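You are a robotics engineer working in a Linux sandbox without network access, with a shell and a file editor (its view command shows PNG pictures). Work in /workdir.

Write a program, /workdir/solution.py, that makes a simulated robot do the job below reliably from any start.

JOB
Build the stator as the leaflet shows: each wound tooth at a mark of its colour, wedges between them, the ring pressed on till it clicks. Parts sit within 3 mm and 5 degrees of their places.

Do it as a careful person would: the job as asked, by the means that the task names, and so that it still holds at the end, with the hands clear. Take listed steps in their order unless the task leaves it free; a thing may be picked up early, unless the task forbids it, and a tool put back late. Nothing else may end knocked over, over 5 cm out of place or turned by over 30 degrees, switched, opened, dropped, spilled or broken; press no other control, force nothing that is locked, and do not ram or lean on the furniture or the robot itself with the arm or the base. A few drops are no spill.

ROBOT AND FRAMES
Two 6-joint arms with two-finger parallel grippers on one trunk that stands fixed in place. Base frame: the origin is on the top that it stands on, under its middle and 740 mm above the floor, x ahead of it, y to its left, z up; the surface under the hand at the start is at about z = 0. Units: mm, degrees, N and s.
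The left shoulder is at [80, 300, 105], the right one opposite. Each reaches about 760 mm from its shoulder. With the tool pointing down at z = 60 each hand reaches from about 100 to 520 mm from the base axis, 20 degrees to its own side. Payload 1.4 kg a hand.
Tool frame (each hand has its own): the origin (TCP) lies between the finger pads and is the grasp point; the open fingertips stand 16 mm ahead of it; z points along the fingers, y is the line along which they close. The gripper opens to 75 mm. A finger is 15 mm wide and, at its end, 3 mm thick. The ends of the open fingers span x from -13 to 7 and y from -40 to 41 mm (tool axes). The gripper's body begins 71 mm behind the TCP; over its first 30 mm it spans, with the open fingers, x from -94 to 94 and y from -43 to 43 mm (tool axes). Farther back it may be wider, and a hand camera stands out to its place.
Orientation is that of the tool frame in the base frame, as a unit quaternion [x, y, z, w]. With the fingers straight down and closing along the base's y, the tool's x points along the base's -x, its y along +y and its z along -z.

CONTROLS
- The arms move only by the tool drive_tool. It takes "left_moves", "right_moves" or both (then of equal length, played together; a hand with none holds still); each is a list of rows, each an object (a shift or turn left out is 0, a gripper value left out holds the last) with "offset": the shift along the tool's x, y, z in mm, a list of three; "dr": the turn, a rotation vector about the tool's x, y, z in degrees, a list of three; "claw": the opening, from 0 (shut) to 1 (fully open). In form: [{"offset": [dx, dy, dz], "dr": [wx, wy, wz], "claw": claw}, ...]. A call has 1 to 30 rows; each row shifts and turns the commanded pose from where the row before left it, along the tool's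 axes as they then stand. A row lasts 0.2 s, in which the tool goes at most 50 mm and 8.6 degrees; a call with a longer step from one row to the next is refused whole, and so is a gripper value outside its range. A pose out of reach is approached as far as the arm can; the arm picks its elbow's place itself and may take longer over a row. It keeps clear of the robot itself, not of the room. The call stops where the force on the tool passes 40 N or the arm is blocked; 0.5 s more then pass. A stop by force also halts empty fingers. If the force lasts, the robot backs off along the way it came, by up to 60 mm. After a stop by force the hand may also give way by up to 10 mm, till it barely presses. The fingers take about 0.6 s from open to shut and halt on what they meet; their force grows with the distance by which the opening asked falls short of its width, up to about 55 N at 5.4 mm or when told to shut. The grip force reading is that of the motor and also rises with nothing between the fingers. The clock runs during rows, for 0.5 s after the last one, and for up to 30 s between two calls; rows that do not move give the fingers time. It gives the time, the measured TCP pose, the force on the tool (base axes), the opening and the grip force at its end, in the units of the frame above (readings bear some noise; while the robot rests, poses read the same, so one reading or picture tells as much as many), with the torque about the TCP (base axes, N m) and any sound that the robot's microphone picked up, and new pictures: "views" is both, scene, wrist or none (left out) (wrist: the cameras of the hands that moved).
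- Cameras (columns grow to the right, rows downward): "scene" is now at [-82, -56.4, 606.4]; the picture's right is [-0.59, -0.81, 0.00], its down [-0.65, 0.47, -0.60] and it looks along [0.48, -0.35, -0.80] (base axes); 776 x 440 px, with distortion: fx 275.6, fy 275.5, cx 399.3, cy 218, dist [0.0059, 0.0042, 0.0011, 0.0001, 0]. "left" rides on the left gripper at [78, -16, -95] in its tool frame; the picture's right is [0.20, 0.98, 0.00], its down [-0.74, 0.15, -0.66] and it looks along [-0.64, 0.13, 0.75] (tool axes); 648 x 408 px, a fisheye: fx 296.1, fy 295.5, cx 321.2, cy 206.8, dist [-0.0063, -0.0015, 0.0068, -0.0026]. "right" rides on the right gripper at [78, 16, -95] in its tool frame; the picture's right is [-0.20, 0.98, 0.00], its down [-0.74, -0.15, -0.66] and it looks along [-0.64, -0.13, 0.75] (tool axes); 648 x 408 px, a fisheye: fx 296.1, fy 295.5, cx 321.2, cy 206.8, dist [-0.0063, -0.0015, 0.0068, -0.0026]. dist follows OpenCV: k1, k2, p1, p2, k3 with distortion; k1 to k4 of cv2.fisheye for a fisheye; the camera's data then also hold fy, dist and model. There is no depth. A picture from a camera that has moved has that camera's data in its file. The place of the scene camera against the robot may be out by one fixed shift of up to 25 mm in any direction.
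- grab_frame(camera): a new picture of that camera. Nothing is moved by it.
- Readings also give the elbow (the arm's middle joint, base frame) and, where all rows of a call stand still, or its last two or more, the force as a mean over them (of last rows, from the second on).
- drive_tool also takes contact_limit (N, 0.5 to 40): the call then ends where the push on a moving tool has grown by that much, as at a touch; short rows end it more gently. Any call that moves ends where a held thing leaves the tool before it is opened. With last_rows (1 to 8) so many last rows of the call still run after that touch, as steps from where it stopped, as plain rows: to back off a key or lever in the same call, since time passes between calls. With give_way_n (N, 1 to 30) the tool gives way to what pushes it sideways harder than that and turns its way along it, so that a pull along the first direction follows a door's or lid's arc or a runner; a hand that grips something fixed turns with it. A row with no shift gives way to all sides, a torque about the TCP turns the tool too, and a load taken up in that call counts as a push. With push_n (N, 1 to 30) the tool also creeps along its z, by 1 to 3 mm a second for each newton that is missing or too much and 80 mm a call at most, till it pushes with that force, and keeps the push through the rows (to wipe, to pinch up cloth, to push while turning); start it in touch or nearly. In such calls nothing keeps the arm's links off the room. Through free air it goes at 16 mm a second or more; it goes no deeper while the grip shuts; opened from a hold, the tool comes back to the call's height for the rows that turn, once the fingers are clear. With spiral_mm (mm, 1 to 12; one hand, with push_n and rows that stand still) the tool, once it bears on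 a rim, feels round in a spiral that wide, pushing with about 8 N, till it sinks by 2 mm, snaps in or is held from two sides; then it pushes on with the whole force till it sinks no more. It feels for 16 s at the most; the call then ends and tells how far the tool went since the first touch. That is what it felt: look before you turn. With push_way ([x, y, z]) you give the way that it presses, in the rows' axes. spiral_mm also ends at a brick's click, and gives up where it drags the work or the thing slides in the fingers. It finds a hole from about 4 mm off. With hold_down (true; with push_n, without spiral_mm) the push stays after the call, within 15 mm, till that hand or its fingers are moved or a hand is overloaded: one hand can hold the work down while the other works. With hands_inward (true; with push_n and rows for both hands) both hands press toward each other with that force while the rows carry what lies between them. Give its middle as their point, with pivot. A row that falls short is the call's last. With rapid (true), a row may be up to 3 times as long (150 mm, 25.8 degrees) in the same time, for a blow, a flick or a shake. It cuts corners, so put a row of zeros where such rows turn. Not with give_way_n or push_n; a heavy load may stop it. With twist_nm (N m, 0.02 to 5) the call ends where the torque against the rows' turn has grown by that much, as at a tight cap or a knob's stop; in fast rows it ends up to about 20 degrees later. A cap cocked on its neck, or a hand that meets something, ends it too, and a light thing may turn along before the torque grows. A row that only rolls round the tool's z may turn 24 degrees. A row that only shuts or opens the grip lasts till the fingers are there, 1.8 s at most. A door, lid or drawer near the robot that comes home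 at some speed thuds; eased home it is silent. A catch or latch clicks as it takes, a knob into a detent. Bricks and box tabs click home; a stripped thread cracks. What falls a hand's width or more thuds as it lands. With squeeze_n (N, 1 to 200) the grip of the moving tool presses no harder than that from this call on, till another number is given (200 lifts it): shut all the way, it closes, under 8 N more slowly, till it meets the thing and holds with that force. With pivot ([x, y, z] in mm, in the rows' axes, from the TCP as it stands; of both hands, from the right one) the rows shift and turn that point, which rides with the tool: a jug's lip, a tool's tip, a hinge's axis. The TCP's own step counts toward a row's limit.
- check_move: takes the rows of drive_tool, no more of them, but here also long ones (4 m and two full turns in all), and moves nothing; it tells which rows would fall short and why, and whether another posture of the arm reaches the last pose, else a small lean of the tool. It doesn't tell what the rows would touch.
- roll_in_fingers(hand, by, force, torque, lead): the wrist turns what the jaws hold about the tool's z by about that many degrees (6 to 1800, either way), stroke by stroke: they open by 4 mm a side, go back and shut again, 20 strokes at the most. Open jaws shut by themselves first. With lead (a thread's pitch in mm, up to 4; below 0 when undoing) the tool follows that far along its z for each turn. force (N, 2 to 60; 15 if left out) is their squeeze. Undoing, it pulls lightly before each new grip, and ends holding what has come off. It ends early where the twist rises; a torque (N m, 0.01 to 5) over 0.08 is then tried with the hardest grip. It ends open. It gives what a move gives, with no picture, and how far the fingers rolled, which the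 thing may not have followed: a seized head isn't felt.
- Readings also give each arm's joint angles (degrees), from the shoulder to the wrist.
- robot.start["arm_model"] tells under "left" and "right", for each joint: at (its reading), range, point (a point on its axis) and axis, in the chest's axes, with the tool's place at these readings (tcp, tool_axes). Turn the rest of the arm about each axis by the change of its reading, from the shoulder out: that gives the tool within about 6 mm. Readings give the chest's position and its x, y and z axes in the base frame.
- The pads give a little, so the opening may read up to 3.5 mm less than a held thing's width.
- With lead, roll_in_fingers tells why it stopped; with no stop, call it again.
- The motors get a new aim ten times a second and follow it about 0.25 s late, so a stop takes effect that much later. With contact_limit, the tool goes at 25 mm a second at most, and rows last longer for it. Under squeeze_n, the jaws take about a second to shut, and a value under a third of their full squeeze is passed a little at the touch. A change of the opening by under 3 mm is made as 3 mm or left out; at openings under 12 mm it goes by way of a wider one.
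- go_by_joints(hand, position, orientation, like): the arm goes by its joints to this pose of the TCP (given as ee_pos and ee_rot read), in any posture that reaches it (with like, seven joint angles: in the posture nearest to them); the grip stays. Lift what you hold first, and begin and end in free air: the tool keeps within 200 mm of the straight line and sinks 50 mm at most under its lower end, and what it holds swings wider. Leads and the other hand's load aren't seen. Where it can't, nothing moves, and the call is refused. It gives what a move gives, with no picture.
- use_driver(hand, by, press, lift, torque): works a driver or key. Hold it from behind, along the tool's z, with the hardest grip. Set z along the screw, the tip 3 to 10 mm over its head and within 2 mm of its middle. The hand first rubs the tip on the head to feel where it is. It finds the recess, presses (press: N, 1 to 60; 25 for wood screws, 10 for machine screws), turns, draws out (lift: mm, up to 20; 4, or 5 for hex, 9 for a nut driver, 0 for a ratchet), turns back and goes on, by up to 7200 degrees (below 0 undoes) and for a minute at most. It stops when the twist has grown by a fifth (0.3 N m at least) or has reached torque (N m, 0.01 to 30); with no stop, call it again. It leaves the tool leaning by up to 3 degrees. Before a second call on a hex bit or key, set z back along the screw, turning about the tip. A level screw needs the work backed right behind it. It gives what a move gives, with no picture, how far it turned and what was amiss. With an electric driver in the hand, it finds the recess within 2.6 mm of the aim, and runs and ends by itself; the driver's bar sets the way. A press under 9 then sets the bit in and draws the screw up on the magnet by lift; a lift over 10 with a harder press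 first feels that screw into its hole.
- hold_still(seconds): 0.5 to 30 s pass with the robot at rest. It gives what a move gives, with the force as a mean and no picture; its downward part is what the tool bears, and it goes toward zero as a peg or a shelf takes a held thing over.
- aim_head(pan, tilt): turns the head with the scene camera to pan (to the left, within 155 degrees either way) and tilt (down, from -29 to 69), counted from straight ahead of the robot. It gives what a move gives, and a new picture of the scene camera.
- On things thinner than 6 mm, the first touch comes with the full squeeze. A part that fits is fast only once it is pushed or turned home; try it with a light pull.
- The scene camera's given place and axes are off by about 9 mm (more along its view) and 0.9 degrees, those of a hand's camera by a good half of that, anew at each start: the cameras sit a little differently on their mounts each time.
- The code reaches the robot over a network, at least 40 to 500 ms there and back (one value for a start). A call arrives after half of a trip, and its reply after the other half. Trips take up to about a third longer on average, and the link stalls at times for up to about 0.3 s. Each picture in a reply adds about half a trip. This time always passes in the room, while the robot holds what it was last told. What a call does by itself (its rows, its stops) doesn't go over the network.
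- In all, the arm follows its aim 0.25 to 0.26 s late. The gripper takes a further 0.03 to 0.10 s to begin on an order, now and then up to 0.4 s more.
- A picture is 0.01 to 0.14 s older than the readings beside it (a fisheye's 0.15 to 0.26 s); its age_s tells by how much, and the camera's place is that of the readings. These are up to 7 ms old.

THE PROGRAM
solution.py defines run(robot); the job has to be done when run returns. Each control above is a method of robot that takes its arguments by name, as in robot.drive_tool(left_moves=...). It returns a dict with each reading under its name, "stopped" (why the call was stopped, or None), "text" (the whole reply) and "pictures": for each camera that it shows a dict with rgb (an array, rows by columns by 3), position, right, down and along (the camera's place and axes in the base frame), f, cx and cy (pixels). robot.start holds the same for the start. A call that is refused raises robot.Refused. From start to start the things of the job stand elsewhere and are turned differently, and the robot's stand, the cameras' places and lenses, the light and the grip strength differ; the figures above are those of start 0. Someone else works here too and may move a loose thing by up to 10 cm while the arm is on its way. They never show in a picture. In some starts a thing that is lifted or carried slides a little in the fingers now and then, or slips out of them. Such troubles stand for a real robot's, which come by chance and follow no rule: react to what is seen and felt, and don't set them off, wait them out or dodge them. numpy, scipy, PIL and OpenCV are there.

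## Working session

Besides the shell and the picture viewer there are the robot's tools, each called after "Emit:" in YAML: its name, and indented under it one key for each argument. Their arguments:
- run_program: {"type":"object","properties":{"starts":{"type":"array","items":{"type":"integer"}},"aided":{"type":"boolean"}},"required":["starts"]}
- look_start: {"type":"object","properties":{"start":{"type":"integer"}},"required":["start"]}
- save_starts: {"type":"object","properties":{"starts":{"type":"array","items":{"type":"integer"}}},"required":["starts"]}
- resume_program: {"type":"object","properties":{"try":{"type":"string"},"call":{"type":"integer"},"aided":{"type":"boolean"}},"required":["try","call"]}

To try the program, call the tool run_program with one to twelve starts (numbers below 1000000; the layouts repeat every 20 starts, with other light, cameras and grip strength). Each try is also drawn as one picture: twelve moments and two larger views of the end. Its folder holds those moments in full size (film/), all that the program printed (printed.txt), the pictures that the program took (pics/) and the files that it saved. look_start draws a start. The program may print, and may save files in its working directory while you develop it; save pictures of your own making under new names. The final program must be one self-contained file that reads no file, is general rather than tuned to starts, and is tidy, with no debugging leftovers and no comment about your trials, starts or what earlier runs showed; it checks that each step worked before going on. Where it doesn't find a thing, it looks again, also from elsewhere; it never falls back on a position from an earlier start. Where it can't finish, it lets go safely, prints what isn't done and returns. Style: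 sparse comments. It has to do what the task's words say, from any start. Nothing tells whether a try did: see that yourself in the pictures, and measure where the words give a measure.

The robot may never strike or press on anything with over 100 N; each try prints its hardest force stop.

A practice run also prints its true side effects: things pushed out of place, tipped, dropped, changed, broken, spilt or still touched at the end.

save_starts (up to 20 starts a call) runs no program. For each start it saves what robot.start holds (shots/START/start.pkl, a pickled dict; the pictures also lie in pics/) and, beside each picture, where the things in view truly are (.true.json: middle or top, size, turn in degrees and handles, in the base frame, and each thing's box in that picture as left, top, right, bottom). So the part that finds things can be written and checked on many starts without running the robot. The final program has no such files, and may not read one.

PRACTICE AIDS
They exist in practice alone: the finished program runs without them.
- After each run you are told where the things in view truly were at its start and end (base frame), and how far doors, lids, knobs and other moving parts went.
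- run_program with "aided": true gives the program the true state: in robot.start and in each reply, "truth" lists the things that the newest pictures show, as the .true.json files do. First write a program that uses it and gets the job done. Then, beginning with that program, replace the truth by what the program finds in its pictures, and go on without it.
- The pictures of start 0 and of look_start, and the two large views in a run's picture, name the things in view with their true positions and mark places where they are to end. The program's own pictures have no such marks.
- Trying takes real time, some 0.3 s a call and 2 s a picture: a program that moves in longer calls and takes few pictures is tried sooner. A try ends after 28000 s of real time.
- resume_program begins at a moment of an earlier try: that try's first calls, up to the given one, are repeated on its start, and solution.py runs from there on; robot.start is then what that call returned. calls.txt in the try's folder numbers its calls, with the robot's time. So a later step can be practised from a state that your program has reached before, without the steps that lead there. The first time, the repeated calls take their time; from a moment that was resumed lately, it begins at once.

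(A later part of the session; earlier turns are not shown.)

```bash
cd /workdir; cat src/c_vision.py src/e_find.py src/f_plan.py
```

```text
# ---------------------------------------------------------------- pictures

def camera_pose(picture):
    M = shift(*picture['position'])
    u, _, v = np.linalg.svd(np.array([picture[axis] for axis in ('right', 'down', 'along')]).T)
    M[:3, :3] = u @ v
    return M


def ramp(x, width):
    return np.float32(np.clip(0.5 + x / width, 0, 1))


def sample(image, uv):
    uv = np.float32(uv)
    return cv2.remap(image, uv[..., 0].copy(), uv[..., 1].copy(), cv2.INTER_LINEAR)


class View:
    """A picture, its camera's pose, and for each material a map of where it shows."""

    def __init__(self, picture, camera, blockers=()):
        self.lens, self.camera, self.blockers = picture, camera, list(blockers)
        self.rgb = np.float32(picture['rgb'])
        smooth = cv2.GaussianBlur(self.rgb, (0, 0), 0.7)
        log, value = np.log(smooth + 6), smooth.max(2)
        a, b = log[..., 0] - log[..., 1], log[..., 2] - log[..., 1]
        green = (a < -0.08) & (a > -0.45) & (b < -0.03) & (b > -0.45) & (value > 40)
        if green.sum() > 500:  # the mat tells the colour cast
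            a, b = a - np.median(a[green]) - 0.18, b - np.median(b[green]) - 0.16
        lit = ramp(value - 22, 14)
        self.maps = {
            RED: ramp(a - 0.45, 0.25) * ramp(b + 0.08 + 0.3 * a, 0.2) * lit,
            YELLOW: ramp(-b - 0.62, 0.3) * ramp(0.05 - a - 0.3 * b, 0.2) * lit,
            BLUE: ramp(b - a - 0.4, 0.3) * ramp(b - 0.12, 0.15) * lit,
            COPPER: ramp(a - 0.3, 0.2) * ramp(-b - 0.08 - 0.3 * a, 0.2) * ramp(a + 0.3 * b - 0.05, 0.2),
            CREAM: (ramp(-b - 0.15, 0.1) * ramp(b + 0.62, 0.2) * ramp(a + 0.07, 0.08) * ramp(0.18 - a, 0.1)
                    * ramp(value - 55, 30)),
            WOOD: ramp(a - 0.18, 0.1) * ramp(0.6 - a, 0.2) * ramp(-b - 0.2, 0.1),
            MAT: ramp(-a - 0.09, 0.1) * ramp(-b - 0.06, 0.1) * lit,
            STEEL: ramp(0.14 - np.hypot(a, b), 0.12)}
        self.maps[DARK] = self.maps[STEEL] * ramp(125 - value, 50)

    def project(self, points):
        """Pixels of points in the camera's frame."""
        k, (x, y, z) = self.lens['dist'], np.moveaxis(points, -1, 0)
        if self.lens['model'] == 'fisheye':
            r = np.hypot(x, y) + 1e-9
            t = np.arctan2(r, z)
            scale = t * np.polyval([*k[::-1], 1], t * t) / r
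            u, v = x * scale, y * scale
        else:
            x, y = x / np.maximum(z, 1e-6), y / np.maximum(z, 1e-6)
            r2 = x * x + y * y
            scale = np.polyval([k[4], k[1], k[0], 1], r2)
            u = x * scale + 2 * k[2] * x * y + k[3] * (r2 + 2 * x * x)
            v = y * scale + 2 * k[3] * x * y + k[2] * (r2 + 2 * y * y)
        return np.stack([self.lens['f'] * u + self.lens['cx'], self.lens['fy'] * v + self.lens['cy']], -1)

    def pixels(self, points):
        return self.project(apply(inv(self.camera), points))

    def inside(self, uv, margin=4):
        height, width = self.rgb.shape[:2]
        u, v = uv[..., 0], uv[..., 1]
        ok = (u > margin) & (u < width - 1 - margin) & (v > margin) & (v < height - 1 - margin)
        if self.lens['model'] == 'fisheye':
            ok &= np.hypot(u - self.lens['cx'], v - self.lens['cy']) < 315 - margin
        return ok

    def overhead(self, points, z, image):
        """An image as it looks from above, at the ground points, if all it shows lay at height z."""
        uv = self.pixels(np.dstack([points, np.full(points.shape[:2], z)]))
        return sample(image, np.where(self.inside(uv, 0)[..., None], uv, -9))

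    def bodies(self, others):
        return [(shape, inv(self.camera) @ M) for shape, M in others] + self.blockers

    def outline(self, shape, M, others):
        """The shape's visible edge points that border a key material, with the materials on both sides."""
        M = inv(self.camera) @ M
        points, bodies = apply(M, shape.points), [(shape, M)] + self.bodies(others)
        distance, rays = np.linalg.norm(points, axis=1), unit(points)
        across = np.cross(rays, shape.tangents @ M[:3, :3].T)
        i = np.flatnonzero(self.inside(self.project(points)) & (np.linalg.norm(across, axis=1) > 0.25))
        across = unit(across)

        def beside(px):
            pairs = np.vstack([rays[i] + across[i] * side * px / self.lens['f'] for side in (-1, 1)])
            return (x.reshape(2, -1) for x in cast(unit(pairs), bodies))

        depth, near = beside(0.15)
        key = np.isin(near, shape.keys) & (np.abs(depth - distance[i]) < 1)
        ok = (near[0] != near[1]) & key.any(0) & (depth.min(0) > distance[i] - 1) & (near != HAND).all(0)
        i, near, key = i[ok], near[:, ok], key[:, ok]
        _, far = beside(2)
        ok = ((far == near) | (~key & (far != near[::-1]) & (far != HAND))).all(0)
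        i, near, first = i[ok], near[:, ok], key[0, ok]
        outward = across[i] * np.where(first, 1, -1)[:, None] @ M[:3, :3]
        return i, outward, np.where(first, near[0], near[1]), np.where(first, near[1], near[0])

    def edges(self, shape, M, others, reach):
        """For each outline point: the edge found within reach pixels, its normal and a weight."""
        i, outward, inner, outer = self.outline(shape, M, others)
        if not len(i):
            return np.zeros((0, 3)), np.zeros((0, 2)), np.zeros((0, 2)), np.zeros(0)
        points = shape.points[i]
        uv = self.pixels(apply(M, points))
        along = unit(self.pixels(apply(M, points + 0.1 * shape.tangents[i])) - uv)
        normal = along[:, ::-1] * [1, -1]
        normal *= np.sign(((self.pixels(apply(M, points + 0.1 * outward)) - uv) * normal).sum(1))[:, None]
        steps = np.arange(-2 * reach - 7, 2 * reach + 8) / 2
        lines = uv[:, None] + steps[:, None] * normal[:, None]

        def profile(image, k):
            return sum(sample(image, lines[k] + side * along[k, None]) for side in (-1, 0, 1)) / 3

        def fall(materials):
            values = np.zeros(lines.shape[:2], np.float32)
            for material in set(materials) & set(self.maps):
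                values[materials == material] = profile(self.maps[material], materials == material)
            return cv2.filter2D(values, -1, np.float32([[1, 1, 1, 0.5, 0, -0.5, -1, -1, -1]]) / 3.5)

        step, rows = fall(inner), np.arange(len(i))
        merit = step * (1 - 0.5 * fall(np.where(outer == NONE, MAT, outer))) * np.exp(-0.35 * (steps / reach) ** 2)
        j = merit[:, 7:-7].argmax(1) + 7
        weight = np.clip(2.5 * step[rows, j] - 0.4, 0, 1) * self.inside(lines[rows, j], 2)
        colours = profile(self.rgb, rows)[rows[:, None], j[:, None] + np.arange(-6, 7)]
        level = (colours * (colours[:, 1:4].mean(1) - colours[:, -4:-1].mean(1))[:, None]).sum(2)
        slope = level[:, :-2] - level[:, 2:]
        k = slope[:, 1:-1].argmax(1) + 1
        a, b, c = slope[rows, k - 1], slope[rows, k], slope[rows, k + 1]
        found = steps[j] + (k - 5 + np.clip(0.5 * (a - c) / np.minimum(a - 2 * b + c, -1e-6), -0.5, 0.5)) / 2
        return points, uv + found[:, None] * normal, normal, weight


class Fit:
    """The pose that lays a shape's outline on the edges in one or more views.

    sights: pairs of view and shape; spread: how far the guess may be off, in the shape's axes.
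    """

    def __init__(self, sights, guess, spread, others=(), reaches=(8, 5, 3, 2)):
        prior = np.diag(1 / np.square(spread, dtype=float))
        self.pose, self.score, self.count, self.information = guess, 0, 0, prior
        for reach in reaches:
            found = [(view, *view.edges(shape, self.pose, others, reach)) for view, shape in sights]
            weight = np.concatenate([edge[-1] for edge in found])
            if len(weight) < 8:
                return
            points = np.vstack([edge[1] for edge in found])
            for k in range(1, 5):
                error = self.errors(found, self.pose)
                pull = np.stack([self.errors(found, self.pose @ shift(*d / 100)) - error for d in np.eye(3)], 1) * 100
                J, scale = np.c_[pull, np.radians(np.cross(points, pull))], max(0.5, 0.6 * reach / k)
                w = weight / (1 + (error / scale) ** 2) / max(1, scale) ** 2
                self.information = J.T @ (J * w[:, None]) + prior
                step = np.linalg.solve(self.information, J.T @ (w * error) + prior @ to_vector(inv(guess) @ self.pose))
                self.pose = self.pose @ from_vector(-step)
        self.count = (weight * (np.abs(self.errors(found, self.pose)) < 1)).sum()
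        self.score = self.count / len(weight)

    @staticmethod
    def errors(found, M):
        return np.concatenate([((view.pixels(apply(M, points)) - uv) * normal).sum(1)
                               for view, points, uv, normal, _ in found])


# ---------------------------------------------------------------- finding things

CELL = 3.0
GROUND = np.dstack(np.meshgrid(np.arange(-150, 850, CELL), np.arange(-850, 850, CELL), indexing='ij'))


def match(view, shape, guesses, radius, others=()):
    """Slides each guess over the table to where the shape explains the picture best. Best first."""
    to_camera = inv(view.camera)
    centre = apply(to_camera @ guesses[0], shape.middle)
    distance, right = np.linalg.norm(centre), unit(np.cross([0, 1, 0], centre))
    step = max(shape.radius / 26, 0.7 * distance / view.lens['f'])
    n, slack = int(1.1 * shape.radius / step) + 2, int(radius / step)
    grid = np.arange(-n - slack, n + slack + 1)[:, None] * step
    rays = unit(centre + (grid * right)[None] + (grid * np.cross(unit(centre), right))[:, None])
    uv = view.project(rays)
    seen = view.inside(uv, 0) & (cast(rays.reshape(-1, 3), view.bodies(others))[0] > distance).reshape(uv.shape[:2])
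    maps = {material: sample(image, uv) for material, image in view.maps.items()}
    maps[STEEL] = 0.4 - sum(maps[material] for material in (*COLOURS, COPPER))
    evidence = {m: np.float32(seen * (maps[m] - 0.6 * maps[MAT] - 0.2)) for m in set(shape.materials)}
    window = rays[slack:slack + 2 * n + 1, slack:slack + 2 * n + 1].reshape(-1, 3)
    results = []
    for guess in guesses:
        labels = cast(window, [(shape, to_camera @ guess)])[1].reshape(2 * n + 1, -1)
        score = sum(cv2.matchTemplate(evidence[m], np.float32(labels == m), cv2.TM_CCORR) for m in evidence)
        i, j = np.unravel_index(score.argmax(), score.shape)
        ray, middle = view.camera[:3, :3] @ rays[i + n, j + n], apply(guess, shape.middle)
        spot = view.camera[:3, 3] + ray * (middle[2] - view.camera[2, 3]) / ray[2]
        results.append((score[i, j], score[i, j] / (labels != NONE).sum(), shift(*spot - middle) @ guess))
    return [result[1:] for result in sorted(results, key=lambda result: -result[0])]


def turned(spot, rest, step, span):
    return [shift(*spot[:2]) @ turn('z', yaw) @ rest for yaw in range(0, span, step)]


def peaks(image, least, gap):
    image = image.copy()
    while image.max() > least:
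        spot = GROUND[np.unravel_index(image.argmax(), image.shape)]
        yield spot
        image[disc(spot, gap)] = 0


def disc(spot, radius):
    return np.linalg.norm(GROUND - spot[:2], axis=2) < radius


def blur(image, size):
    return cv2.GaussianBlur(image, (0, 0), size / CELL)


def find_housing(view, others=()):
    """By the pattern of its coloured marks."""
    layers = []
    for radius, z in ((82, RIM), (94, 8.8)):
        maps = [cv2.dilate(view.overhead(GROUND, z, view.maps[colour]), np.ones((3, 3))) for colour in COLOURS]
        layers.append((radius, [np.pad(2 * blur(m, 3) - blur(m, 14) * 2, 40) for m in maps]))
    best = -np.inf, None
    for yaw in range(0, 120, 3):
        score = np.zeros(GROUND.shape[:2], np.float32)
        for (radius, maps), k in itertools.product(layers, range(9)):
            i, j = np.round(40 + arc(radius / CELL, [yaw + 40 * k], [0])[0, :2]).astype(int)
            score += maps[k % 3][i:i + score.shape[0], j:j + score.shape[1]]
        if score.max() > best[0]:
            best = score.max(), shift(*GROUND[np.unravel_index(score.argmax(), score.shape)]) @ turn('z', yaw)
    return Fit([(view, HOUSING)], best[1], (20, 20, 20, 3, 3, 5), others, (10, 6, 4, 3, 2))


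def find_mat(view):
    """The part of the ground that the mat covers, as a mask."""
    seen = cv2.morphologyEx(np.uint8(view.overhead(GROUND, 0, view.maps[MAT]) > 0.5), cv2.MORPH_OPEN, np.ones((7, 7)))
    _, labels, sizes, _ = cv2.connectedComponentsWithStats(seen)
    largest = np.uint8(labels == 1 + sizes[1:, cv2.CC_STAT_AREA].argmax())
    return cv2.fillConvexPoly(np.zeros(seen.shape, np.uint8), cv2.convexHull(cv2.findNonZero(largest)), 1) > 0


def locate(view, kind, spot, radius, others, rests=None):
    """The likeliest pose of a loose part near a spot, and how well it explains the picture."""
    sharp = view.lens['model'] == 'fisheye'
    best = -1, None
    for rest in kind.rests if rests is None else rests:
        guesses = match(view, kind.shape, turned(spot, rest, 15, kind.span), radius, others)
        if guesses[0][0] < best[0] - 0.1 or guesses[0][0] < 0.08:
            continue
        opposite = [g for g in guesses if g[1][:3, 0] @ guesses[0][1][:3, 0] < 0]
        for _, guess in guesses[:1] + opposite[:1]:
            level = np.abs(guess[2, :3])
            spread = np.r_[np.where(level > 0.8, 4, 10), np.where(level > 0.8, 12, 2)]
            fit = Fit([(view, kind.shape)], guess, spread * (1 if sharp else 0.5), others, (8, 5, 3, 2) if sharp else (3, 2))
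            worth = match(view, kind.shape, [fit.pose], 0, others)[0][0] * (0.6 + 0.5 * fit.score)
            if worth > best[0]:
                best = worth, fit.pose
        if best[0] > 0.33:
            break
    return best


def likely_spots(view, kind, region):
    if kind is not RINGS:
        return peaks(blur(view.overhead(GROUND, kind.sight, view.maps[kind.shape.keys[0]]), 10) * region, 0.08, 45)
    distance = np.hypot(*np.meshgrid(*[np.arange(-36, 37) * CELL] * 2))

    def share(material, inner, outer):
        kernel = np.float32((distance > inner) & (distance < outer))
        return cv2.filter2D(view.overhead(GROUND, 10, view.maps[material]), -1, kernel / kernel.sum())

    return peaks(share(DARK, 75, 88) * share(MAT, 40, 66) * region, 0.15, 100)


def find_loose(view, kinds, region, others):
    """The loose parts in a region of the ground."""
    found = [(*locate(view, kind, spot, 30, others), kind)
             for kind in kinds for spot in itertools.islice(likely_spots(view, kind, region), 6)]
    parts = []
    for worth, M, kind in sorted(found, key=lambda each: -each[0]):
        if worth > (0.28 if view.lens['model'] == 'fisheye' or kind is RINGS else 0.16):
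            part = Part(kind, M)
            if not any(part.overlaps(other) for other in parts):
                parts.append(part)
    return parts


def rack_shape(pockets):
    return Shape([(RACK.corners, WOOD)] + [(apply(pocket, WEDGE.corners), CREAM) for pocket in pockets], (WOOD, CREAM))


def find_rack(view, pockets, region, others):
    kind = Kind('rack', rack_shape(pockets), [], [np.eye(4)])
    wood = blur(view.overhead(GROUND, 25, view.maps[WOOD]) * region, 30) * (blur(np.float32(region), 40) > 0.7)
    spots = itertools.islice(peaks(wood, 0.15, 120), 3)
    worth, M = max([locate(view, kind, spot, 40, others) for spot in spots] + [(0, None)], key=lambda each: each[0])
    return M if worth > 0.2 else None


# ---------------------------------------------------------------- planning

PAD = shift(3, 0, -10)  # from the middle of the pads to the TCP
POLE = np.array([-10.0, 0])
RELAY = 16  # the cost of putting a part down on the way


class Seat:
    """A place in the housing's frame."""

    def __init__(self, kind, pose):
        self.kind, self.pose, self.filled = kind, pose, False


class Pick:
    """One way to take a part; hold is the part's pose in the tool frame once the fingers have squared it."""

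    def __init__(self, cost, arm, tool, hold, opening, width):
        self.cost, self.arm, self.tool, self.hold, self.opening, self.width = cost, arm, tool, hold, opening, width


def room(points, obstacles):
    return min([15] + [shape.distance(apply(inv(M), points)) for shape, M in obstacles])


def crowding(arm, M):
    """How far the gripper reaches into the space round the arm's base or the camera's pole."""
    points = apply(M, hand_points(50))[:, :2]
    return max(0, 62 - np.linalg.norm(points - arm.base[:2], axis=1).min(), 25 - np.linalg.norm(points - POLE, axis=1).min())


def strain(q):
    return max(0, abs(q[5]) - 104) / 2 + max(0, 50 - q[2]) / 5


def picks(arms, part, obstacles, plain=False):
    """Ways to take a part, cheapest first."""
    upright = abs(part.pose[2, 2]) > 0.9
    swings = (0,) if plain else (0, 10, -10, 20, -20, 30, -30, 42, -42) if upright else (50, -50, 56, -56, 62, -62, 90, -90)
    skews = (0, 5, -5) if plain else (0, 5, -5, 10, -10, 15, -15, 20, -20)
    near = [(shape, M) for shape, M in obstacles if apart(M, part.pose) < shape.radius + part.kind.shape.radius + 170]
    found = []
    for twin, (frame, width, cost), flip, swing in itertools.product(part.kind.twins, part.kind.grips, (0, 180), swings):
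        pads = part.pose @ twin @ frame @ turn('z', flip) @ turn('y', swing) @ DOWN
        if pads[2, 2] > -0.7:
            continue
        points = hand_points(width + 15)
        pads = shift(z=max(0, 1.5 - apply(pads @ PAD, points[:40])[:, 2].min())) @ pads
        for arm in arms:
            for skew in skews:
                tool = pads @ turn('x', skew) @ PAD
                q = arm.solve(tool)
                if q is None or crowding(arm, tool) > 30 or apply(tool, points[-110:])[:, 2].min() < 8:
                    continue
                gap = min(room(apply(tool @ shift(z=-back), points), near) for back in (0, 20, 40))
                if gap > -5:
                    total = (cost + (abs(swing) / 5 if upright else 0) + abs(skew) / 3 + skew ** 2 / 25 + strain(q)
                             + max(0, 5 - gap) ** 2 / 3 + crowding(arm, tool))
                    found.append(Pick(total, arm, tool, inv(pads @ PAD) @ part.pose, width + 15, width))
                    if gap > 5 and np.linalg.norm(tool[:2, 3] - arm.base[:2]) > 160 and not crowding(arm, tool @ shift(z=-30)):
                        break
    return sorted(found, key=lambda pick: pick.cost)


def placing(arm, kind, hold, place):
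    """The cheapest way to bring a held part into a place in the housing: its cost and the hold to go by."""
    best = np.inf, None
    for twin in kind.twins:
        goal = shift(z=kind.mouth - apply(place, kind.nose)[2]) @ place
        tool = goal @ inv(hold @ twin)
        leant = arm.leaning(tool, 14, apply(goal, kind.nose)) if tool[2, 2] < -0.5 else None
        if leant is not None:
            lean = tilt(leant @ inv(tool))
            cost = lean / 2 + max(0, lean - 4) ** 2 / 1.5 + strain(arm.solve(leant)) + crowding(arm, leant)
            if cost < best[0]:
                best = cost, hold @ twin
    return best


def fingering(arm, point, yaw):
    """The cost and the pose of setting the shut fingertips on a point."""
    M = arm.leaning(shift(*point) @ turn('z', yaw) @ DOWN @ shift(*-TIP), 40, point)
    return (np.inf, None) if M is None else (tilt(M @ DOWN) ** 2 / 40 + strain(arm.solve(M)), M)
```

```bash
cd /workdir; sed -n 1,300p src/g_job.py
```

```text
# ---------------------------------------------------------------- the job

class Job:
    def __init__(self, robot):
        self.robot, self.arms = robot, [Arm(robot, 'left'), Arm(robot, 'right')]
        self.frame, self.known = None, []
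        self.mat = self.free = self.lost = None
        self.rack = self.heading = None
        self.loose, self.pockets = [], list(POCKETS)
        self.steps = [[Seat(kind, turn('z', 40 * k) @ shift(58.2, 0, 8)) for k in range(first, 9, 3)]
                      for first, kind in enumerate(TEETH)]
        self.steps.append([Seat(WEDGES, turn('z', 20 + 40 * k) @ shift(57.4, 0, 8)) for k in range(9)])
        self.steps.append([Seat(RINGS, shift(z=55.5))])
        self.clicked = False

    # ------------------------------------------------------------ what is where

    @property
    def housing(self):
        return self.frame.housing()

    def stator(self, housing=None, skip=None):
        housing = self.housing if housing is None else housing
        return [(seat.kind.shape, housing @ seat.pose) for step in self.steps for seat in step
                if seat.filled and seat is not skip]

    def fixed(self):
        return [(HOUSING, self.housing)] + self.stator()

    def bodies(self, skip=None):
        rack = [] if self.rack is None else [(RACK, self.rack)]
        return self.fixed() + rack + [(part.kind.shape, part.pose) for part in self.loose if part is not skip]

    def place_rack(self, M):
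        if M is not None:
            self.loose += [Part(WEDGES, None, pocket) for pocket in self.pockets]
            self.move_rack(M if self.heading is None or M[:3, 0] @ self.heading > 0 else M @ turn('z', 180))

    def move_rack(self, M):
        self.rack, self.heading = M, M[:3, 0]
        for part in self.loose:
            if part.pocket is not None:
                part.pose = M @ part.pocket

    def scene(self):
        picture = self.robot.grab_frame(camera='scene')['pictures']['scene']
        return View(picture, camera_pose(picture))

    def prepare(self):
        for arm in self.arms:
            arm.learn_mount()
            arm.park()
        fit = find_housing(self.scene())
        if fit.score < 0.3:
            raise Trouble('the housing is not in sight')
        self.frame = Frame(self.arms, fit.pose)
        self.acquaint(min(self.arms, key=lambda arm: np.linalg.norm(arm.base - fit.pose[:3, 3])))

    def viewpoint(self, arm, point, roll=0, distance=130):
        """A pose from which the hand's camera sees a point."""
        point = np.array(point, float)
        for back in range(distance, 500, 30):
            M = shift(*point) @ turn('z', bearing(point - arm.base) + roll) @ DOWN @ shift(z=-back)
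            M = arm.leaning(M, 60, point)
            if M is not None and M[2, 3] > CLEAR + 35 and not crowding(arm, M):
                return M
        raise Trouble('a place is out of sight')

    def acquaint(self, arm):
        """Learns an arm's joint offsets from how it sees the housing."""
        self.known.append(arm)
        self.use(arm)
        for roll in (-70, 0, 70):
            arm.travel(self.viewpoint(arm, apply(self.housing, (0, 0, 40)), roll, 150), 75)
            view = arm.look()
            fit = find_housing(view, self.stator())
            if fit.score > 0.4:
                self.frame.learn(arm, view, fit)

    def use(self, arm):
        for other in self.arms:
            if other is not arm:
                other.park()
        if arm not in self.known:
            self.acquaint(arm)
        return arm

    def missing(self):
        """The kinds of which fewer parts are known than are needed."""
        return [step[0].kind for step in self.steps
                if sum(not seat.filled for seat in step) > sum(part.kind is step[0].kind for part in self.loose)]

    def notice(self, view, kinds, region):
        """Takes over the loose parts that a picture shows in a region of the ground."""
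        region, others = region & self.mat & ~disc(self.housing[:2, 3], 95), self.fixed()
        if WEDGES in kinds and self.rack is None and self.pockets:
            self.place_rack(find_rack(view, self.pockets, region, others))
        racked = [part for part in self.loose if part.pocket is not None]
        if self.rack is not None:
            others += [(RACK, self.rack)] + [(WEDGE, part.pose) for part in racked]
        for part in find_loose(view, [kind for kind in kinds if kind is not WEDGES or WEDGES in self.missing()], region, others):
            self.loose = [other for other in self.loose if other in racked or not part.overlaps(other)] + [part]

    def survey(self):
        for arm in self.arms:
            arm.park()
        view = self.scene()
        fit = find_housing(view, self.stator())
        if fit.score > 0.25:
            view.camera = shift(*self.housing[:3, 3] - fit.pose[:3, 3]) @ view.camera
        self.mat, self.free = find_mat(view), view.overhead(GROUND, 0, view.maps[MAT]) > 0.3
        self.loose, self.rack = [], None
        self.notice(view, self.missing(), self.mat)
        note('survey', self, view)
        self.search()

    def search(self):
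        """Looks over the mat with the hands' cameras until nothing is missing."""
        teeth = [part.middle for part in self.loose if part.kind in TEETH]
        hint = self.lost if self.lost is not None else np.mean(teeth + [self.housing[:3, 3]], 0)
        lookouts = [(arm.base + apply(turn('z', yaw + roll / 4.5), (300, 0, 0)), arm, np.r_[yaw, LOOKOUT, roll])
                    for arm in self.arms for yaw in (-55, -18, 18, 55) for roll in (-90, 90)]
        for spot, arm, q in sorted(lookouts, key=lambda each: np.linalg.norm(each[0] - hint)):
            if self.missing() and self.mat[disc(spot, 120)].any():
                self.use(arm).withdraw(q)
                view = arm.look()
                self.notice(view, self.missing(), disc(view.camera[:2, 3], 450))
                note('search', self, view)

    def inspect(self, arm, part):
        """Brings the poses of a part and of its neighbours up to date from the hand's camera."""
        view, spot = arm.look(), part.middle
        if part.pocket is not None:
            return self.inspect_rack(view, part)
        worth, M = locate(view, part.kind, spot, 35, self.bodies(part))
        note('inspect', view, part, worth, M)
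        self.loose.remove(part)
        self.notice(view, {part.kind, *[other.kind for other in self.loose if other.kind in TEETH]}, disc(spot, 140))
        if worth < 0.25:
            found = [other for other in self.loose if other.kind is part.kind and other.pocket is None
                     and np.linalg.norm(other.middle - spot) < 140]
            if not found:
                raise Trouble(f'the {part.kind.name} is not where it was')
            M = min(found, key=lambda other: np.linalg.norm(other.middle - spot)).pose
        part.pose = M
        self.loose = [other for other in self.loose if other.pocket is not None or not part.overlaps(other)] + [part]

    def inspect_rack(self, view, part):
        shape, others = rack_shape(self.pockets), self.fixed()
        guess = match(view, shape, [self.rack @ turn('z', yaw) for yaw in (0, -6, 6)], 40, others)[0][1]
        fit = Fit([(view, shape)], guess, (10, 10, 4, 1, 1, 5), others)
        if fit.score < 0.35:
            raise Trouble('the rack is not where it was')
        self.move_rack(fit.pose)
        fits = [Fit([(view, WEDGE)], part.pose @ turn('z', yaw), (2, 2, 1, 1, 1, 3), self.bodies(part), (5, 3, 2))
                for yaw in (0, 180)]
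        note('rack', view, part, fit, fits, shape)
        if fits[1].count > fits[0].count:
            part.pocket = part.pocket @ turn('z', 180)
        part.pose = max(fits, key=lambda each: each.count).pose

    # ------------------------------------------------------------ choosing

    def direct(self, part, seats):
        """For each seat, the cost of bringing the part there with one plain pick."""
        costs = np.full(len(seats), 40.0)
        for pick, (k, seat) in itertools.product(picks(self.arms, part, self.bodies(part), True), enumerate(seats)):
            if pick.cost < costs[k]:
                cost = pick.cost + pick.arm.parked + placing(pick.arm, part.kind, pick.hold, self.housing @ seat.pose)[0]
                costs[k] = min(costs[k], cost)
        return costs

    def choose(self, seats):
        """The next part and its seat, such that the other parts find seats too."""
        parts = [part for part in self.loose if part.kind is seats[0].kind]
        if not parts:
            raise Trouble(f'no {seats[0].kind.name} in sight')
        costs = np.array([self.direct(part, seats) for part in parts])
        i, j = min(zip(*linear_sum_assignment(costs)), key=lambda pair: costs[pair])
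        return parts[i], seats[j]

    def spots(self, part):
        """Free places on the mat to put a part down, those between the arms first."""
        gap = cv2.distanceTransform(np.uint8(cv2.medianBlur(np.uint8(self.free), 5)), cv2.DIST_L2, 5) * CELL
        for shape, M in self.bodies(part):
            distance = np.linalg.norm(GROUND - apply(M, shape.middle)[:2], axis=2)
            gap = np.minimum(gap, distance - 0.8 * shape.radius)
        reach = np.array([np.linalg.norm(GROUND - arm.base[:2], axis=2) for arm in self.arms])
        merit = np.minimum(gap, 75) - np.maximum(reach.max(0) - 420, 0) / 12 + 100
        merit *= (gap > 0.8 * part.kind.shape.radius + 10) & (reach.min(0) > 190) & (reach.min(0) < 430)
        return list(itertools.islice(peaks(merit * (GROUND[..., 0] > 140), 1, 60), 12))

    def stopover(self, part, pick, seats):
        """Where to put the part down so that it can be taken anew for a seat, and the cost of that."""
        best, obstacles = (np.inf, None), self.bodies(part)
        for spot, yaw, twin in itertools.product(self.spots(part), range(0, 360, 30), part.kind.twins[:2]):
            there = shift(*spot) @ turn('z', yaw)
            tool = there @ inv(pick.hold @ twin)
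            q = pick.arm.solve(tool) if tool[2, 2] < -0.5 else None
            if q is None or crowding(pick.arm, tool):
                continue
            points = apply(tool, hand_points(pick.opening))
            if points[:, 2].min() > 5 and room(points, obstacles) > 8:
                cost = strain(q) + self.direct(Part(part.kind, there), seats).min()
                best = min(best, (cost, there), key=lambda each: each[0])
                if cost < 5:
                    break
        return best

    def plan(self, part, seat, seats, arm=None):
        """A pick, by that arm if it can, and where it leads: a seat, or a pose on the table."""
        options = []
        for pick in picks(self.arms, part, self.bodies(part))[:150]:
            costs = [placing(pick.arm, part.kind, pick.hold, self.housing @ each.pose)[0] + 8 * (each is not seat) for each in seats]
            total = pick.cost + min(*costs, RELAY) + (pick.arm.parked if arm is None else 20 * (pick.arm is not arm))
            options.append((total, min(costs), pick, seats[np.argmin(costs)]))
        for _, cost, pick, goal in sorted(options, key=lambda option: option[0]):
            if not self.feasible(part, pick):
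                continue
            if cost > RELAY and part.kind is not WEDGES:
                then, there = self.stopover(part, pick, seats)
                if then + RELAY < cost:
                    return pick, there
            if cost < np.inf:
                return pick, goal
        raise Trouble(f'no way to bring a {part.kind.name} to its place')

    def feasible(self, part, pick):
        arm = pick.arm
        try:
            ready = self.ready(pick)
            path = arm.line(ready, pick.tool) + arm.climb(pick.tool, apply(pick.hold, part.kind.shape.corners))
            arm.route(ready)
        except Trouble:
            return False
        if min(np.linalg.norm(pick.tool[:2, 3] - spot[:2]) for spot in (POLE, *BASE.values())) > 230:
            return True
        return self.use(arm).possible(arm.route(ready) + path)

    # ------------------------------------------------------------ handling

    @staticmethod
    def ready(pick):
        back = (CLEAR - 5 - apply(pick.tool, (0, 0, 16))[2]) / -pick.tool[2, 2]
        return pick.arm.pose_at(pick.arm.joints(pick.tool @ shift(z=-back), apply(pick.tool, (0, 0, 16 - back))))

    def take(self, part, seat, seats):
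        arm = None
        for looks in range(6):
            pick, goal = self.plan(part, seat, seats, arm)
            arm, ready = pick.arm, self.ready(pick)
            note('plan', part, pick, goal, self)
            change = to_vector(inv(arm.pose) @ ready)
            if looks and np.linalg.norm(change[:3]) < 12 and np.linalg.norm(change[3:]) < 12:
                break
            self.use(arm).travel(ready, min(pick.opening, 75))
            self.inspect(arm, part)
        else:
            raise Trouble(f'the {part.kind.name} cannot be made out')
        over = pick.tool @ shift(z=-(part.kind.shape.corners @ part.pose[2, :3]).max() - part.pose[2, 3] + pick.tool[2, 3] - 24)
        over = arm.pose_at(arm.joints(over, apply(over, (0, 0, 16))))
        arm.slide(over, opening=min(pick.opening, 75))
        arm.settle(over, (0, 0, 16), 2.0, 5)
        arm.slide(pick.tool, 15)
        arm.settle(pick.tool, (0, 0, 10), 2.0, 2.5)
        arm.grip(0)
        note('grip', arm, pick)
        if abs(arm.width - pick.width) > 5:
            arm.grip(pick.opening)
            raise Trouble(f'the {part.kind.name} was not gripped')
        self.loose.remove(part)
        self.pockets = [each.pocket for each in self.loose if each.pocket is not None] if part.pocket is not None else self.pockets
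        arm.held, arm.hold, arm.span = part, pick.hold, arm.width
        arm.rise()
        return arm, goal

    def sight(self, arm):
        """Measures the held part and the housing in one picture; returns the housing's pose as the arm sees it."""
        view, shape, others = arm.look(), arm.held.kind.shape, self.fixed()
        held = Fit([(view, shape)], arm.pose @ arm.hold, (3, 3, 4, 3, 3, 3), others)
        if held.score < 0.55:
            slides = [shift(x, 0, z + 10) @ turn('y', angle) @ shift(z=-10)
                      for x, z, angle in itertools.product((0, -6, 6), (0, 6, 12), (0, -12, 12))]
            held = max([held] + [Fit([(view, shape)], arm.pose @ slide @ arm.hold, (3, 3, 4, 6, 6, 6), others, (6, 3, 2))
                                 for slide in slides], key=lambda fit: fit.count)
        housing = Fit([(view, HOUSING)], self.housing, (5, 5, 5, 0.7, 0.7, 0.7), self.stator() + [(shape, held.pose)])
        note('sight', view, arm, held, housing, self)
        if held.score < 0.3:
            raise Trouble(f'the {arm.held.kind.name} cannot be made out in the fingers')
        arm.hold = inv(arm.pose) @ held.pose
        return housing.pose if housing.score > 0.4 else self.housing

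    def insert(self, arm, seat):
        arm.hold = placing(arm, seat.kind, arm.hold, self.housing @ seat.pose)[1]
        entry = Entry(self, arm, seat)
        arm.travel(entry.aim(entry.top))
        for _ in range(3):
            entry.sight()
```

```bash
cd /workdir; sed -n 300,540p src/g_job.py; cat dev/build.py dev/dbg.py dev/res.py dev/x_press.py dev/lg.sh
```

```text
            entry.sight()
            if {WEDGES: entry.wedge, RINGS: entry.ring}.get(seat.kind, entry.tooth)():
                break
            entry.slide(entry.top, 0, 15)
        else:
            raise Trouble(f'the {seat.kind.name} does not go in')
        self.release(arm, 6 if seat.kind is RINGS else 9)
        seat.filled = True
        if seat.kind is not RINGS:
            self.confirm(arm, seat)

    def release(self, arm, wider):
        arm.held = None
        arm.grip(arm.width + wider)
        arm.slide(arm.pose @ shift(z=-25), pivot=TIP)
        arm.rise()

    def examine(self, arm, seat):
        """The housing's pose as the arm sees it, and the pose of the seat's part against its place."""
        view = arm.look()
        housing = Fit([(view, HOUSING)], self.housing, (5, 5, 5, 0.7, 0.7, 0.7), self.stator())
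        if housing.score > 0.5:
            self.frame.learn(arm, view, housing)
        place = housing.pose if housing.score > 0.4 else self.housing
        others = [(HOUSING, place)] + self.stator(place, seat)
        fits = [Fit([(view, seat.kind.shape)], place @ shift(z=up) @ seat.pose, (1.5, 1.5, 5, 1.5, 1.5, 3), others, (5, 3, 2))
                for up in range(0, 57, 8)]
        fit = max(fits, key=lambda each: each.score)
        note('confirm', view, housing, fits, seat, self)
        return place, inv(place @ seat.pose) @ fit.pose if fit.score > 0.3 else None

    def confirm(self, arm, seat):
        """Sees that a part has gone home, and pushes it down if it has not."""
        for pushes in range(4):
            housing, error = self.examine(arm, seat)
            if error is None:
                arm.travel(self.viewpoint(arm, apply(self.housing @ seat.pose, seat.kind.crown), 0, 70))
                housing, error = self.examine(arm, seat)
            if error is None:
                seat.filled = False
                raise Trouble(f'the {seat.kind.name} is not in its place')
            height = apply(error, seat.kind.crown)[2] - seat.kind.crown[2]
            if height < 2.5:
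                return
            self.push_down(arm, housing @ seat.pose @ error, seat.kind.crown, height)
        raise Trouble(f'the {seat.kind.name} does not go home')

    def push_down(self, arm, M, crown, height):
        spot = apply(M, crown)
        yaw = min(bearing(M[:, 0]) + np.arange(0, 360, 90), key=lambda each: fingering(arm, spot + (0, 0, 20), each)[0])
        above, near = (fingering(arm, spot + (0, 0, z), yaw)[1] for z in (20, 5))
        arm.grip(0)
        arm.slide(shift(z=max(0, spot[2] + 12 - arm.lowest(arm.pose)[2])) @ arm.pose, pivot=TIP)
        arm.slide(above, pivot=TIP)
        arm.slide(near, 10, TIP)
        arm.settle(near, TIP, 1.5)
        sink([arm], [height + 25])
        note('pushed', height, spot[2] - height - apply(arm.pose, TIP)[2], arm.reply[arm.hand + '_ft_force'])
        sink([arm], [-height - 25])
        arm.rise()
        arm.grip(50)

    def find_ring(self, arm):
        """The housing's pose as the arm sees it, and the ring's pose on it."""
        view, seat = arm.look(), self.steps[-1][0]
        housing = Fit([(view, HOUSING)], self.housing, (5, 5, 5, 0.7, 0.7, 0.7), self.stator())
        place = housing.pose if housing.score > 0.4 else self.housing
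        others = [(HOUSING, place)] + self.stator(place, seat)
        ring = Fit([(view, RING)], place @ seat.pose, (4, 4, 3, 2, 2, 0.1), others)
        note('ring', view, housing, ring, seat, self)
        return place, ring.pose if ring.score > 0.3 else None

    def press_ring(self):
        """Presses with both hands at opposite points, since one alone only tips the ring."""
        def spot(ring, angle, z):
            return apply(ring @ turn('z', angle), (81.5, 0, 15 + z))

        def stance(arm, angle):
            return min(((fingering(arm, spot(ring, angle, 25), yaw)[0], yaw)
                        for yaw in bearing(ring[:, 0]) + angle + np.array([90, -90, 60, -60, 120, -120])), key=lambda each: each[0])

        ring = self.housing @ self.steps[-1][0].pose
        angles = np.arange(40, 141, 10) - bearing(ring[:, 0])
        angle = min(angles, key=lambda a: stance(self.arms[0], a)[0] + stance(self.arms[1], a + 180)[0])
        sides = [(arm, side, stance(arm, side)[1]) for arm, side in zip(self.arms, (angle, angle + 180))]
        for arm in self.arms:
            if arm not in self.known:
                self.use(arm)
        for arm in self.arms:
            arm.park()
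        for arm, side, yaw in sides:
            arm.travel(fingering(arm, spot(ring, side, 25), yaw)[1], 40)
            place, seen = self.find_ring(arm)
            seen = place @ self.steps[-1][0].pose if seen is None else seen
            arm.grip(0)
            arm.slide(fingering(arm, spot(seen, side, 6), yaw)[1], 10, TIP)
            arm.settle(fingering(arm, spot(seen, side, 5), yaw)[1], TIP, 1.5)
            note('stance', arm.hand, side, tilt(arm.pose @ DOWN), arm.q, apply(inv(seen @ turn('z', side)) @ arm.pose, TIP))
        steps = np.array([6 * (np.linalg.norm(arm.pose[:2, 3] - arm.base[:2]) / 330) ** 1.5 for arm in self.arms])
        for count in range(1, 10):
            reply = sink(self.arms, steps)
            note('press', steps * count, *[np.r_[apply(inv(ring) @ arm.pose, TIP), reply[arm.hand + '_ft_force']] for arm in self.arms], reply.get('heard'))
            self.clicked = 'snap' in str(reply.get('heard'))
            if self.clicked or reply['stopped'] or min(reply[arm.hand + '_ft_force'][2] for arm in self.arms) > 28:
                break
        if not reply['stopped']:
            sink(self.arms, -steps * count)
        for arm in self.arms:
            arm.rise()
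        for arm in self.arms:
            arm.park()

    def put_down(self, arm, M):
        part = arm.held
        arm.hold = min((arm.hold @ twin for twin in part.kind.twins[:2]), key=lambda hold: (M @ inv(hold))[2, 2])
        arm.travel(arm.pose_at(arm.joints(shift(z=40) @ M @ inv(arm.hold))))
        self.sight(arm)
        arm.slide(shift(z=6) @ M @ inv(arm.hold), 15)
        arm.slide(shift(z=-5) @ M @ inv(arm.hold), 5)
        part.pose = arm.pose @ arm.hold
        part.pose = shift(*part.pose[:2, 3]) @ turn('z', bearing(part.pose[:, 0]))
        self.loose.append(part)
        self.release(arm, 16)

    def fill(self, step):
        for _ in range(3 * len(step) + 4):
            seats = [seat for seat in step if not seat.filled]
            if not seats:
                return
            try:
                part, seat = self.choose(seats)
                arm, goal = self.take(part, seat, seats)
                if isinstance(goal, Seat):
                    self.insert(arm, goal)
                else:
                    self.put_down(arm, goal)
            except Trouble as trouble:
                note('trouble', trouble, self)
                self.lost = next((arm.pose[:3, 3] for arm in self.arms if not arm.parked), None)
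                if any(arm.held for arm in self.arms):
                    raise
                self.survey()
        raise Trouble(f'not every {step[0].kind.name} is in place')

    def build(self):
        self.prepare()
        self.survey()
        for step in self.steps:
            self.fill(step)
        for _ in range(3):
            if not self.clicked:
                self.press_ring()
        if not self.clicked:
            raise Trouble('the ring has not clicked')


class Entry:
    """Brings a held part into its seat. Heights are those of the part's nose."""

    def __init__(self, job, arm, seat):
        self.job, self.arm, self.seat, self.kind, self.housing = job, arm, seat, seat.kind, job.housing
        self.top, self.bottom = CLEAR - 4 + self.kind.nose[2], apply(seat.pose, self.kind.nose)[2]

    def sight(self):
        self.housing = self.job.sight(self.arm)

    def aim(self, height, outward=0.0):
        goal = self.housing @ self.seat.pose @ shift(outward, 0, height - self.bottom)
        return self.arm.pose_at(self.arm.joints(goal @ inv(self.arm.hold), apply(goal, self.kind.nose)))

    def slide(self, height, outward, speed):
        self.arm.slide(self.aim(height, outward), speed, apply(self.arm.hold, self.kind.nose))

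    def settle(self, height, outward, within, up=3.0):
        self.arm.settle(self.aim(height, outward), apply(self.arm.hold, self.kind.nose), within, up)

    def depth(self):
        note('down', self)
        return self.kind.mouth - apply(inv(self.housing) @ self.arm.pose @ self.arm.hold, self.kind.nose)[2]

    def deepest(self):
        """How low the nose can go before the fingers meet the stator."""
        fingers = apply(inv(self.arm.hold), hand_points(self.arm.width)[:200])[:, 2].min()
        return max(self.kind.mouth + 2 + self.kind.nose[2] - fingers, self.bottom)

    def feel(self):
        self.arm.drive(still(3), push_n=8, spiral_mm=4, push_way=(-self.arm.pose[2, :3]).tolist())
        self.arm.lag = np.zeros(6)

    def tooth(self):
        self.settle(self.top - 6, -1.5, 1.5, 5)
        self.slide(RIM + 8, 0.5, 15)
        self.settle(RIM + 7, 0.5, 1.5)
        self.sight()
        self.settle(RIM + 7, 0, 0.8, 4)
        self.slide(self.deepest(), 0, 6)
        if self.depth() < 7:
            self.feel()
        return self.depth() > 7

    def wedge(self):
        """The thin edge is lowered outside the teeth and slid in between them, which parts them."""
        self.slide(84, 16, 15)
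        self.settle(83, 16, 1.5)
        self.sight()
        self.settle(83, 16, 1.2, 4)
        self.slide(66.5, 16, 8)
        self.settle(66.5, 16, 3, 1.5)
        self.slide(66.5, -1, 6)
        self.slide(54, 0, 6)
        if self.depth() < 17:
            return False
        self.slide(self.deepest(), 0, 10)
        return self.depth() > 17

    def ring(self):
        self.settle(self.top - 5, 0, 1.0)
        self.sight()
        self.slide(71, 0, 10)
        self.sight()
        self.settle(69, 0, 0.8)
        self.slide(56, 0, 6)
        if self.depth() < 2:
            self.feel()
        return self.depth() > 2


def run(robot):
    job = Job(robot)
    try:
        job.build()
    except Trouble as trouble:
        print('Not done:', trouble)
    note('end', job)
    for arm in job.arms:
        arm.park()
import sys,glob
parts=[open(f).read() for f in sorted(glob.glob('/workdir/src/[a-z]_*.py'))]
src=''.join(parts)
open('/workdir/dev/sol.py','w').write(src)
for e in sys.argv[1:]: src+='\n\n'+open(f'/workdir/dev/{e}.py').read()
open('/workdir/solution.py','w').write(src)
compile(src,'solution.py','exec')
import pickle as _pk, time as _tm, traceback as _tb
np.set_printoptions(precision=1,suppress=True,linewidth=200)
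_LOG=[None]
def log(o):
    if _LOG[0] is None: _LOG[0]=open('log.txt','w')
    _LOG[0].write(o+'\n');_LOG[0].flush()
class Tap:
    def __init__(s,robot):
        s._r=robot;s.start=robot.start;s.n=0;s.truth=robot.start.get('truth');s.Refused=robot.Refused;s.t=0
    def __getattr__(s,name):
        f=getattr(s._r,name)
        def g(**k):
            s.n+=1;r=f(**k);s.t=r.get('time_s',s.t)
            if r.get('pictures') and 'truth' in r: s.truth=r['truth']
            extra=[l for l in r['text'].split('\n') if not l.startswith(('left_','right_','time_s','chest','head pan','left joints','right joints','truth')) and l.strip()]
            if extra and name in('drive_tool','hold_still'): log('   #%d %s'%(s.n,' | '.join(extra)[:300]))
            return r
        return g
_K=[0]
def keep(name,view,**data):
    lens={k:v for k,v in view.lens.items()};lens['rgb']=cv2.imencode('.png',lens['rgb'])[1]
    _pk.dump(dict(lens=lens,camera=view.camera,truth=ROB[0].truth,**data),open('v%03d_%s.pkl'%(_K[0],name),'wb'))
def paint(view,bodies,others=(),sc=2):
    im=cv2.resize((255*(view.rgb/255.)**.75).astype(np.uint8),None,fx=sc,fy=sc,interpolation=cv2.INTER_CUBIC)
    for k,(sh,M) in enumerate(bodies):
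        P,uv,n,w=view.edges(sh,M,list(others)+[b for j,b in enumerate(bodies) if j!=k],2)
        if not len(P): continue
        u=view.pixels(apply(M,P));e=((u-uv)*n).sum(1)
        for a,ww,ee in zip(u,w,e): cv2.circle(im,tuple(np.round((a+.5)*sc-.5).astype(int)),1,(0,255,255) if ww>.3 and abs(ee)<1 else (255,0,255),-1)
    return im
def snap(name,view,bodies,others=()):
    _K[0]+=1;cv2.imwrite('s%03d_%s.jpg'%(_K[0],name),paint(view,bodies,others)[:,:,::-1],[1,85])
def near(robot,M,word=''):
    L=[t for t in robot.truth or [] if word in t['name']]
    if not L: return None
    t=min(L,key=lambda t:np.linalg.norm(np.array(t['centre'][:2])-M[:2,3]));return t
ROB=[None];T0=_tm.time()
def f1(v): return '['+' '.join('%.1f'%x for x in np.ravel(v))+']'
def judge(job):
    T=ROB[0].truth or []
    te=[t for t in T if 'tooth' in t['name'] and np.linalg.norm(np.array(t['centre'][:2])-job.housing[:2,3])<80]
    if len(te)<9: return 'teeth in %d'%len(te)
    P=np.array([t['centre'] for t in te]);c=P[:,:2].mean(0);an=np.arctan2(*(P[:,:2]-c).T[::-1]);y0=np.degrees(np.angle(np.exp(9j*an).mean()))/9
    o=''
    for word,off,r0,z0 in(('tooth',0,58.8,42),('wedge',20,57.4,47)):
        E=[]
        for t in T:
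            if word not in t['name']: continue
            d=np.array(t['centre'][:2])-c;a=bearing(d);n=round((a-y0-off)/40)*40+y0+off
            e=apply(turn('z',-n),[*d,t['centre'][2]])-[r0,0,z0];E.append([*e,(t['yaw']-n+180)%360-180,t['tilt'] if np.isscalar(t['tilt']) else 0])
        E=np.array(E);o+=' %s min %s max %s'%(word,f1(E.min(0)),f1(E.max(0)))
    return o
def note(tag,*a):
    rb=ROB[0];o=''
    if rb is None: return
    if tag=='inspect':
        view,part,worth,M=a;o='%.2f'%worth
        if M is not None:
            o+=' %s yaw %.0f tilt %.0f moved %.0f'%(f1(M[:3,3]),bearing(M[:,0]),tilt(M),apart(M,part.pose));snap(tag,view,[(part.kind.shape,M)])
        else: snap(tag,view,[])
    elif tag=='rack':
        view,part,fit,fits,shape=a;o='%.2f %s wedge %s'%(fit.score,f1(to_vector(fit.pose)),' '.join('%.2f/%d'%(f.score,f.count) for f in fits));snap(tag,view,[(shape,fit.pose)])
    elif tag=='plan':
        part,pick,goal,job=a;o='%s %s %s w%.0f cost %.1f roll %.0f tilt %.0f -> %s'%(part.kind.name,f1(part.middle[:2]),pick.arm.hand,pick.width,pick.cost,pick.arm.solve(pick.tool)[5],tilt(pick.tool@DOWN),'seat %.0f'%bearing(goal.pose[:,0]) if isinstance(goal,Seat) else 'table '+f1(goal[:2,3]))
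    elif tag=='grip':
        arm,pick=a;o='w %.1f off %s'%(arm.width,f1(to_vector(inv(pick.tool)@arm.pose)[:3]))
    elif tag=='sight':
        view,arm,held,housing,job=a;d=to_vector(inv(arm.pose@arm.hold)@held.pose);o='%.2f %.2f dhold %s dH %s'%(held.score,housing.score,f1(d),f1(to_vector(inv(job.housing)@housing.pose)[:3]));snap(tag,view,[(arm.held.kind.shape,held.pose),(HOUSING,housing.pose)],job.stator(housing.pose))
        if held.score<.55 or housing.score<.5 or np.abs(d).max()>6: keep(tag,view,held=held.pose,housing=housing.pose,tool=arm.pose,hold=arm.hold,width=arm.width,kind=arm.held.kind.name,filled=[[s.filled for s in st] for st in job.steps])
    elif tag=='down':
        E,=a;arm,seat=E.arm,E.seat;e=inv(E.housing@seat.pose)@arm.pose@arm.hold;d=seat.kind.mouth-apply(seat.pose@e,seat.kind.nose)[2]
        o='depth %.1f of %.1f nose %s rot %s F %s'%(d,seat.kind.mouth-E.deepest(),f1((apply(e,seat.kind.nose)-seat.kind.nose)[:2]),f1(to_vector(e)[3:]),f1(arm.reply[arm.hand+'_ft_force']))
        if getattr(E,'_o',0)==o: return
        E._o=o
    elif tag=='confirm':
        view,H,fits,seat,job=a;b=max(fits,key=lambda f:f.score);o='%.2f %s at %s'%(H.score,' '.join('%.0f'%(100*f.score) for f in fits),f1(to_vector(inv(H.pose@seat.pose)@b.pose)));snap(tag,view,[(seat.kind.shape,b.pose),(HOUSING,H.pose)],job.stator(H.pose,seat));keep(tag,view,housing=H.pose,seat=seat.pose,filled=[[s.filled for s in st] for st in job.steps])
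        save(job)
        t=near(rb,job.housing@seat.pose,seat.kind.name.split()[0])
        if t and np.linalg.norm(np.array(t['centre'][:2])-(job.housing@seat.pose)[:2,3])<22: o+=' TRUE z %s dyaw %.0f tilt %s'%(t['centre'][2],(t['yaw']-bearing((job.housing@seat.pose)[:,0])+180)%360-180,t['tilt'])
    elif tag=='ring':
        view,H,ring,seat,job=a;o='%.2f %.2f at %s dH %s'%(H.score,ring.score,f1(to_vector(inv(H.pose@seat.pose)@ring.pose)),f1(to_vector(inv(job.housing)@H.pose)[:3]));snap(tag,view,[(RING,ring.pose),(HOUSING,H.pose)],job.stator(H.pose,seat));keep(tag,view,housing=H.pose,ring=ring.pose)
    elif tag in('survey','search'):
        job,view=a;o=' '.join('%s%s%s'%(p.kind.name[:3],f1(p.middle[:2]),'' if tilt(p.pose)<30 else 'L') for p in job.loose if p.pocket is None)+' rack %s'%(job.rack is not None and f1(job.rack[:2,3]))+(' state '+f1(job.frame.state) if tag=='survey' else '')
        snap(tag,view,job.bodies());keep(tag,view,housing=job.housing,filled=[[s.filled for s in st] for st in job.steps],pockets=job.pockets);save(job)
    elif tag=='trouble':
        t,job=a;o=str(t)+' @'+' '.join(f1(x.pose[:3,3]) for x in job.arms if not x.parked)
        for x in job.arms:
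            if not x.parked: v=x.look();snap(tag,v,[]);keep(tag,v,housing=job.housing,tool=x.pose,width=x.width,filled=[[s.filled for s in st] for st in job.steps])
    elif tag=='end':
        job,=a
        if job.frame: rb.grab_frame(camera='scene');o='filled %s clicked %s t %.0f '%([sum(s.filled for s in st) for st in job.steps],job.clicked,rb.t)+judge(job)
    else: o=' '.join(f1(x) if isinstance(x,(np.ndarray,list)) and len(x) and not isinstance(x[0],str) else '%.2f'%x if isinstance(x,float) else str(x) for x in a)
    log('#%d s%d %.0fs %s %s'%(rb.n,_K[0],_tm.time()-T0,tag,o))
def save(job):
    K=TEETH+[WEDGES,RINGS]
    _pk.dump(dict(state=job.frame.state,cov=job.frame.covariance,rack=job.rack,free=np.packbits(job.free),mat=np.packbits(job.mat),heading=job.heading,known=[a.hand for a in job.known],pockets=job.pockets,
      loose=[(K.index(p.kind),p.pose,p.pocket) for p in job.loose],filled=[[s.filled for s in st] for st in job.steps],
      arms=[(a.mount,a.aloft,a.parked,a.lag) for a in job.arms]),open('state_%d.pkl'%ROB[0].n,'wb'))
def restore(robot,path):
    K=TEETH+[WEDGES,RINGS];d=_pk.load(open(path,'rb'))
    st=dict(robot.start);pics={}
    for h in('left','right'): pics[h]=robot.grab_frame(camera=h)['pictures'][h]
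    st['pictures']=pics;robot.start=st
    job=Job(robot);job.frame=Frame(job.arms,np.eye(4));job.frame.state,job.frame.covariance=d['state'],d['cov']
    for k,(a,v) in enumerate(zip(job.arms,d['arms'])): a.mount,a.aloft,a.parked,a.lag=v;a.aloft=a.aloft is True or a.parked;a.offsets=d['state'][6*k:6*k+6]
    job.rack,job.pockets=d['rack'],d['pockets'];job.known=[a for a in job.arms if a.hand in d['known']]
    job.free=d['free'] if d['free'].ndim==2 else np.unpackbits(d['free'])[:GROUND[...,0].size].reshape(GROUND.shape[:2])>0
    job.mat=np.unpackbits(d['mat'])[:GROUND[...,0].size].reshape(GROUND.shape[:2])>0 if 'mat' in d else job.free;job.heading=d.get('heading',None if job.rack is None else job.rack[:3,0])
    job.loose=[Part(K[k],M,p) for k,M,p in d['loose']]
    for st,f in zip(job.steps,d['filled']):
        for s,x in zip(st,f): s.filled=x
    return job
_run=run
def run(robot):
    ROB[0]=Tap(robot)
    try: _run(ROB[0])
    except Exception: log(_tb.format_exc());print('crash')
def run(robot):
    ROB[0]=Tap(robot);job=restore(ROB[0],open('/workdir/dev/RES').read().strip())
    job.prepare=lambda:None
    global Job
    Job=lambda robot:job
    try: _run(ROB[0])
    except Exception: log(_tb.format_exc());print('crash')
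def run(robot):
    ROB[0]=Tap(robot);job=restore(ROB[0],open('/workdir/dev/RES').read().strip())
    for k,(p,t) in enumerate(((25,45),(40,30))):
        r=robot.aim_head(pan=p,tilt=t);cv2.imwrite('head%d.png'%k,r['pictures']['scene']['rgb'][:,:,::-1])
    for a in job.arms: v=a.look();snap('look',v,[]);log(f1(a.q)+f1(a.pose[:3,3])+str(a.reply[a.hand+'_elbow']))
#!/bin/bash
# brief digest of the logs of a run number
for d in /workdir/runs/$1_start*; do echo "== $(basename $d)"; grep -aE "trouble|end filled|Error|File|pushed|   #|search|table|press|ring " $d/log.txt | cut -c1-${2:-170} | head -${3:-40}; done
```

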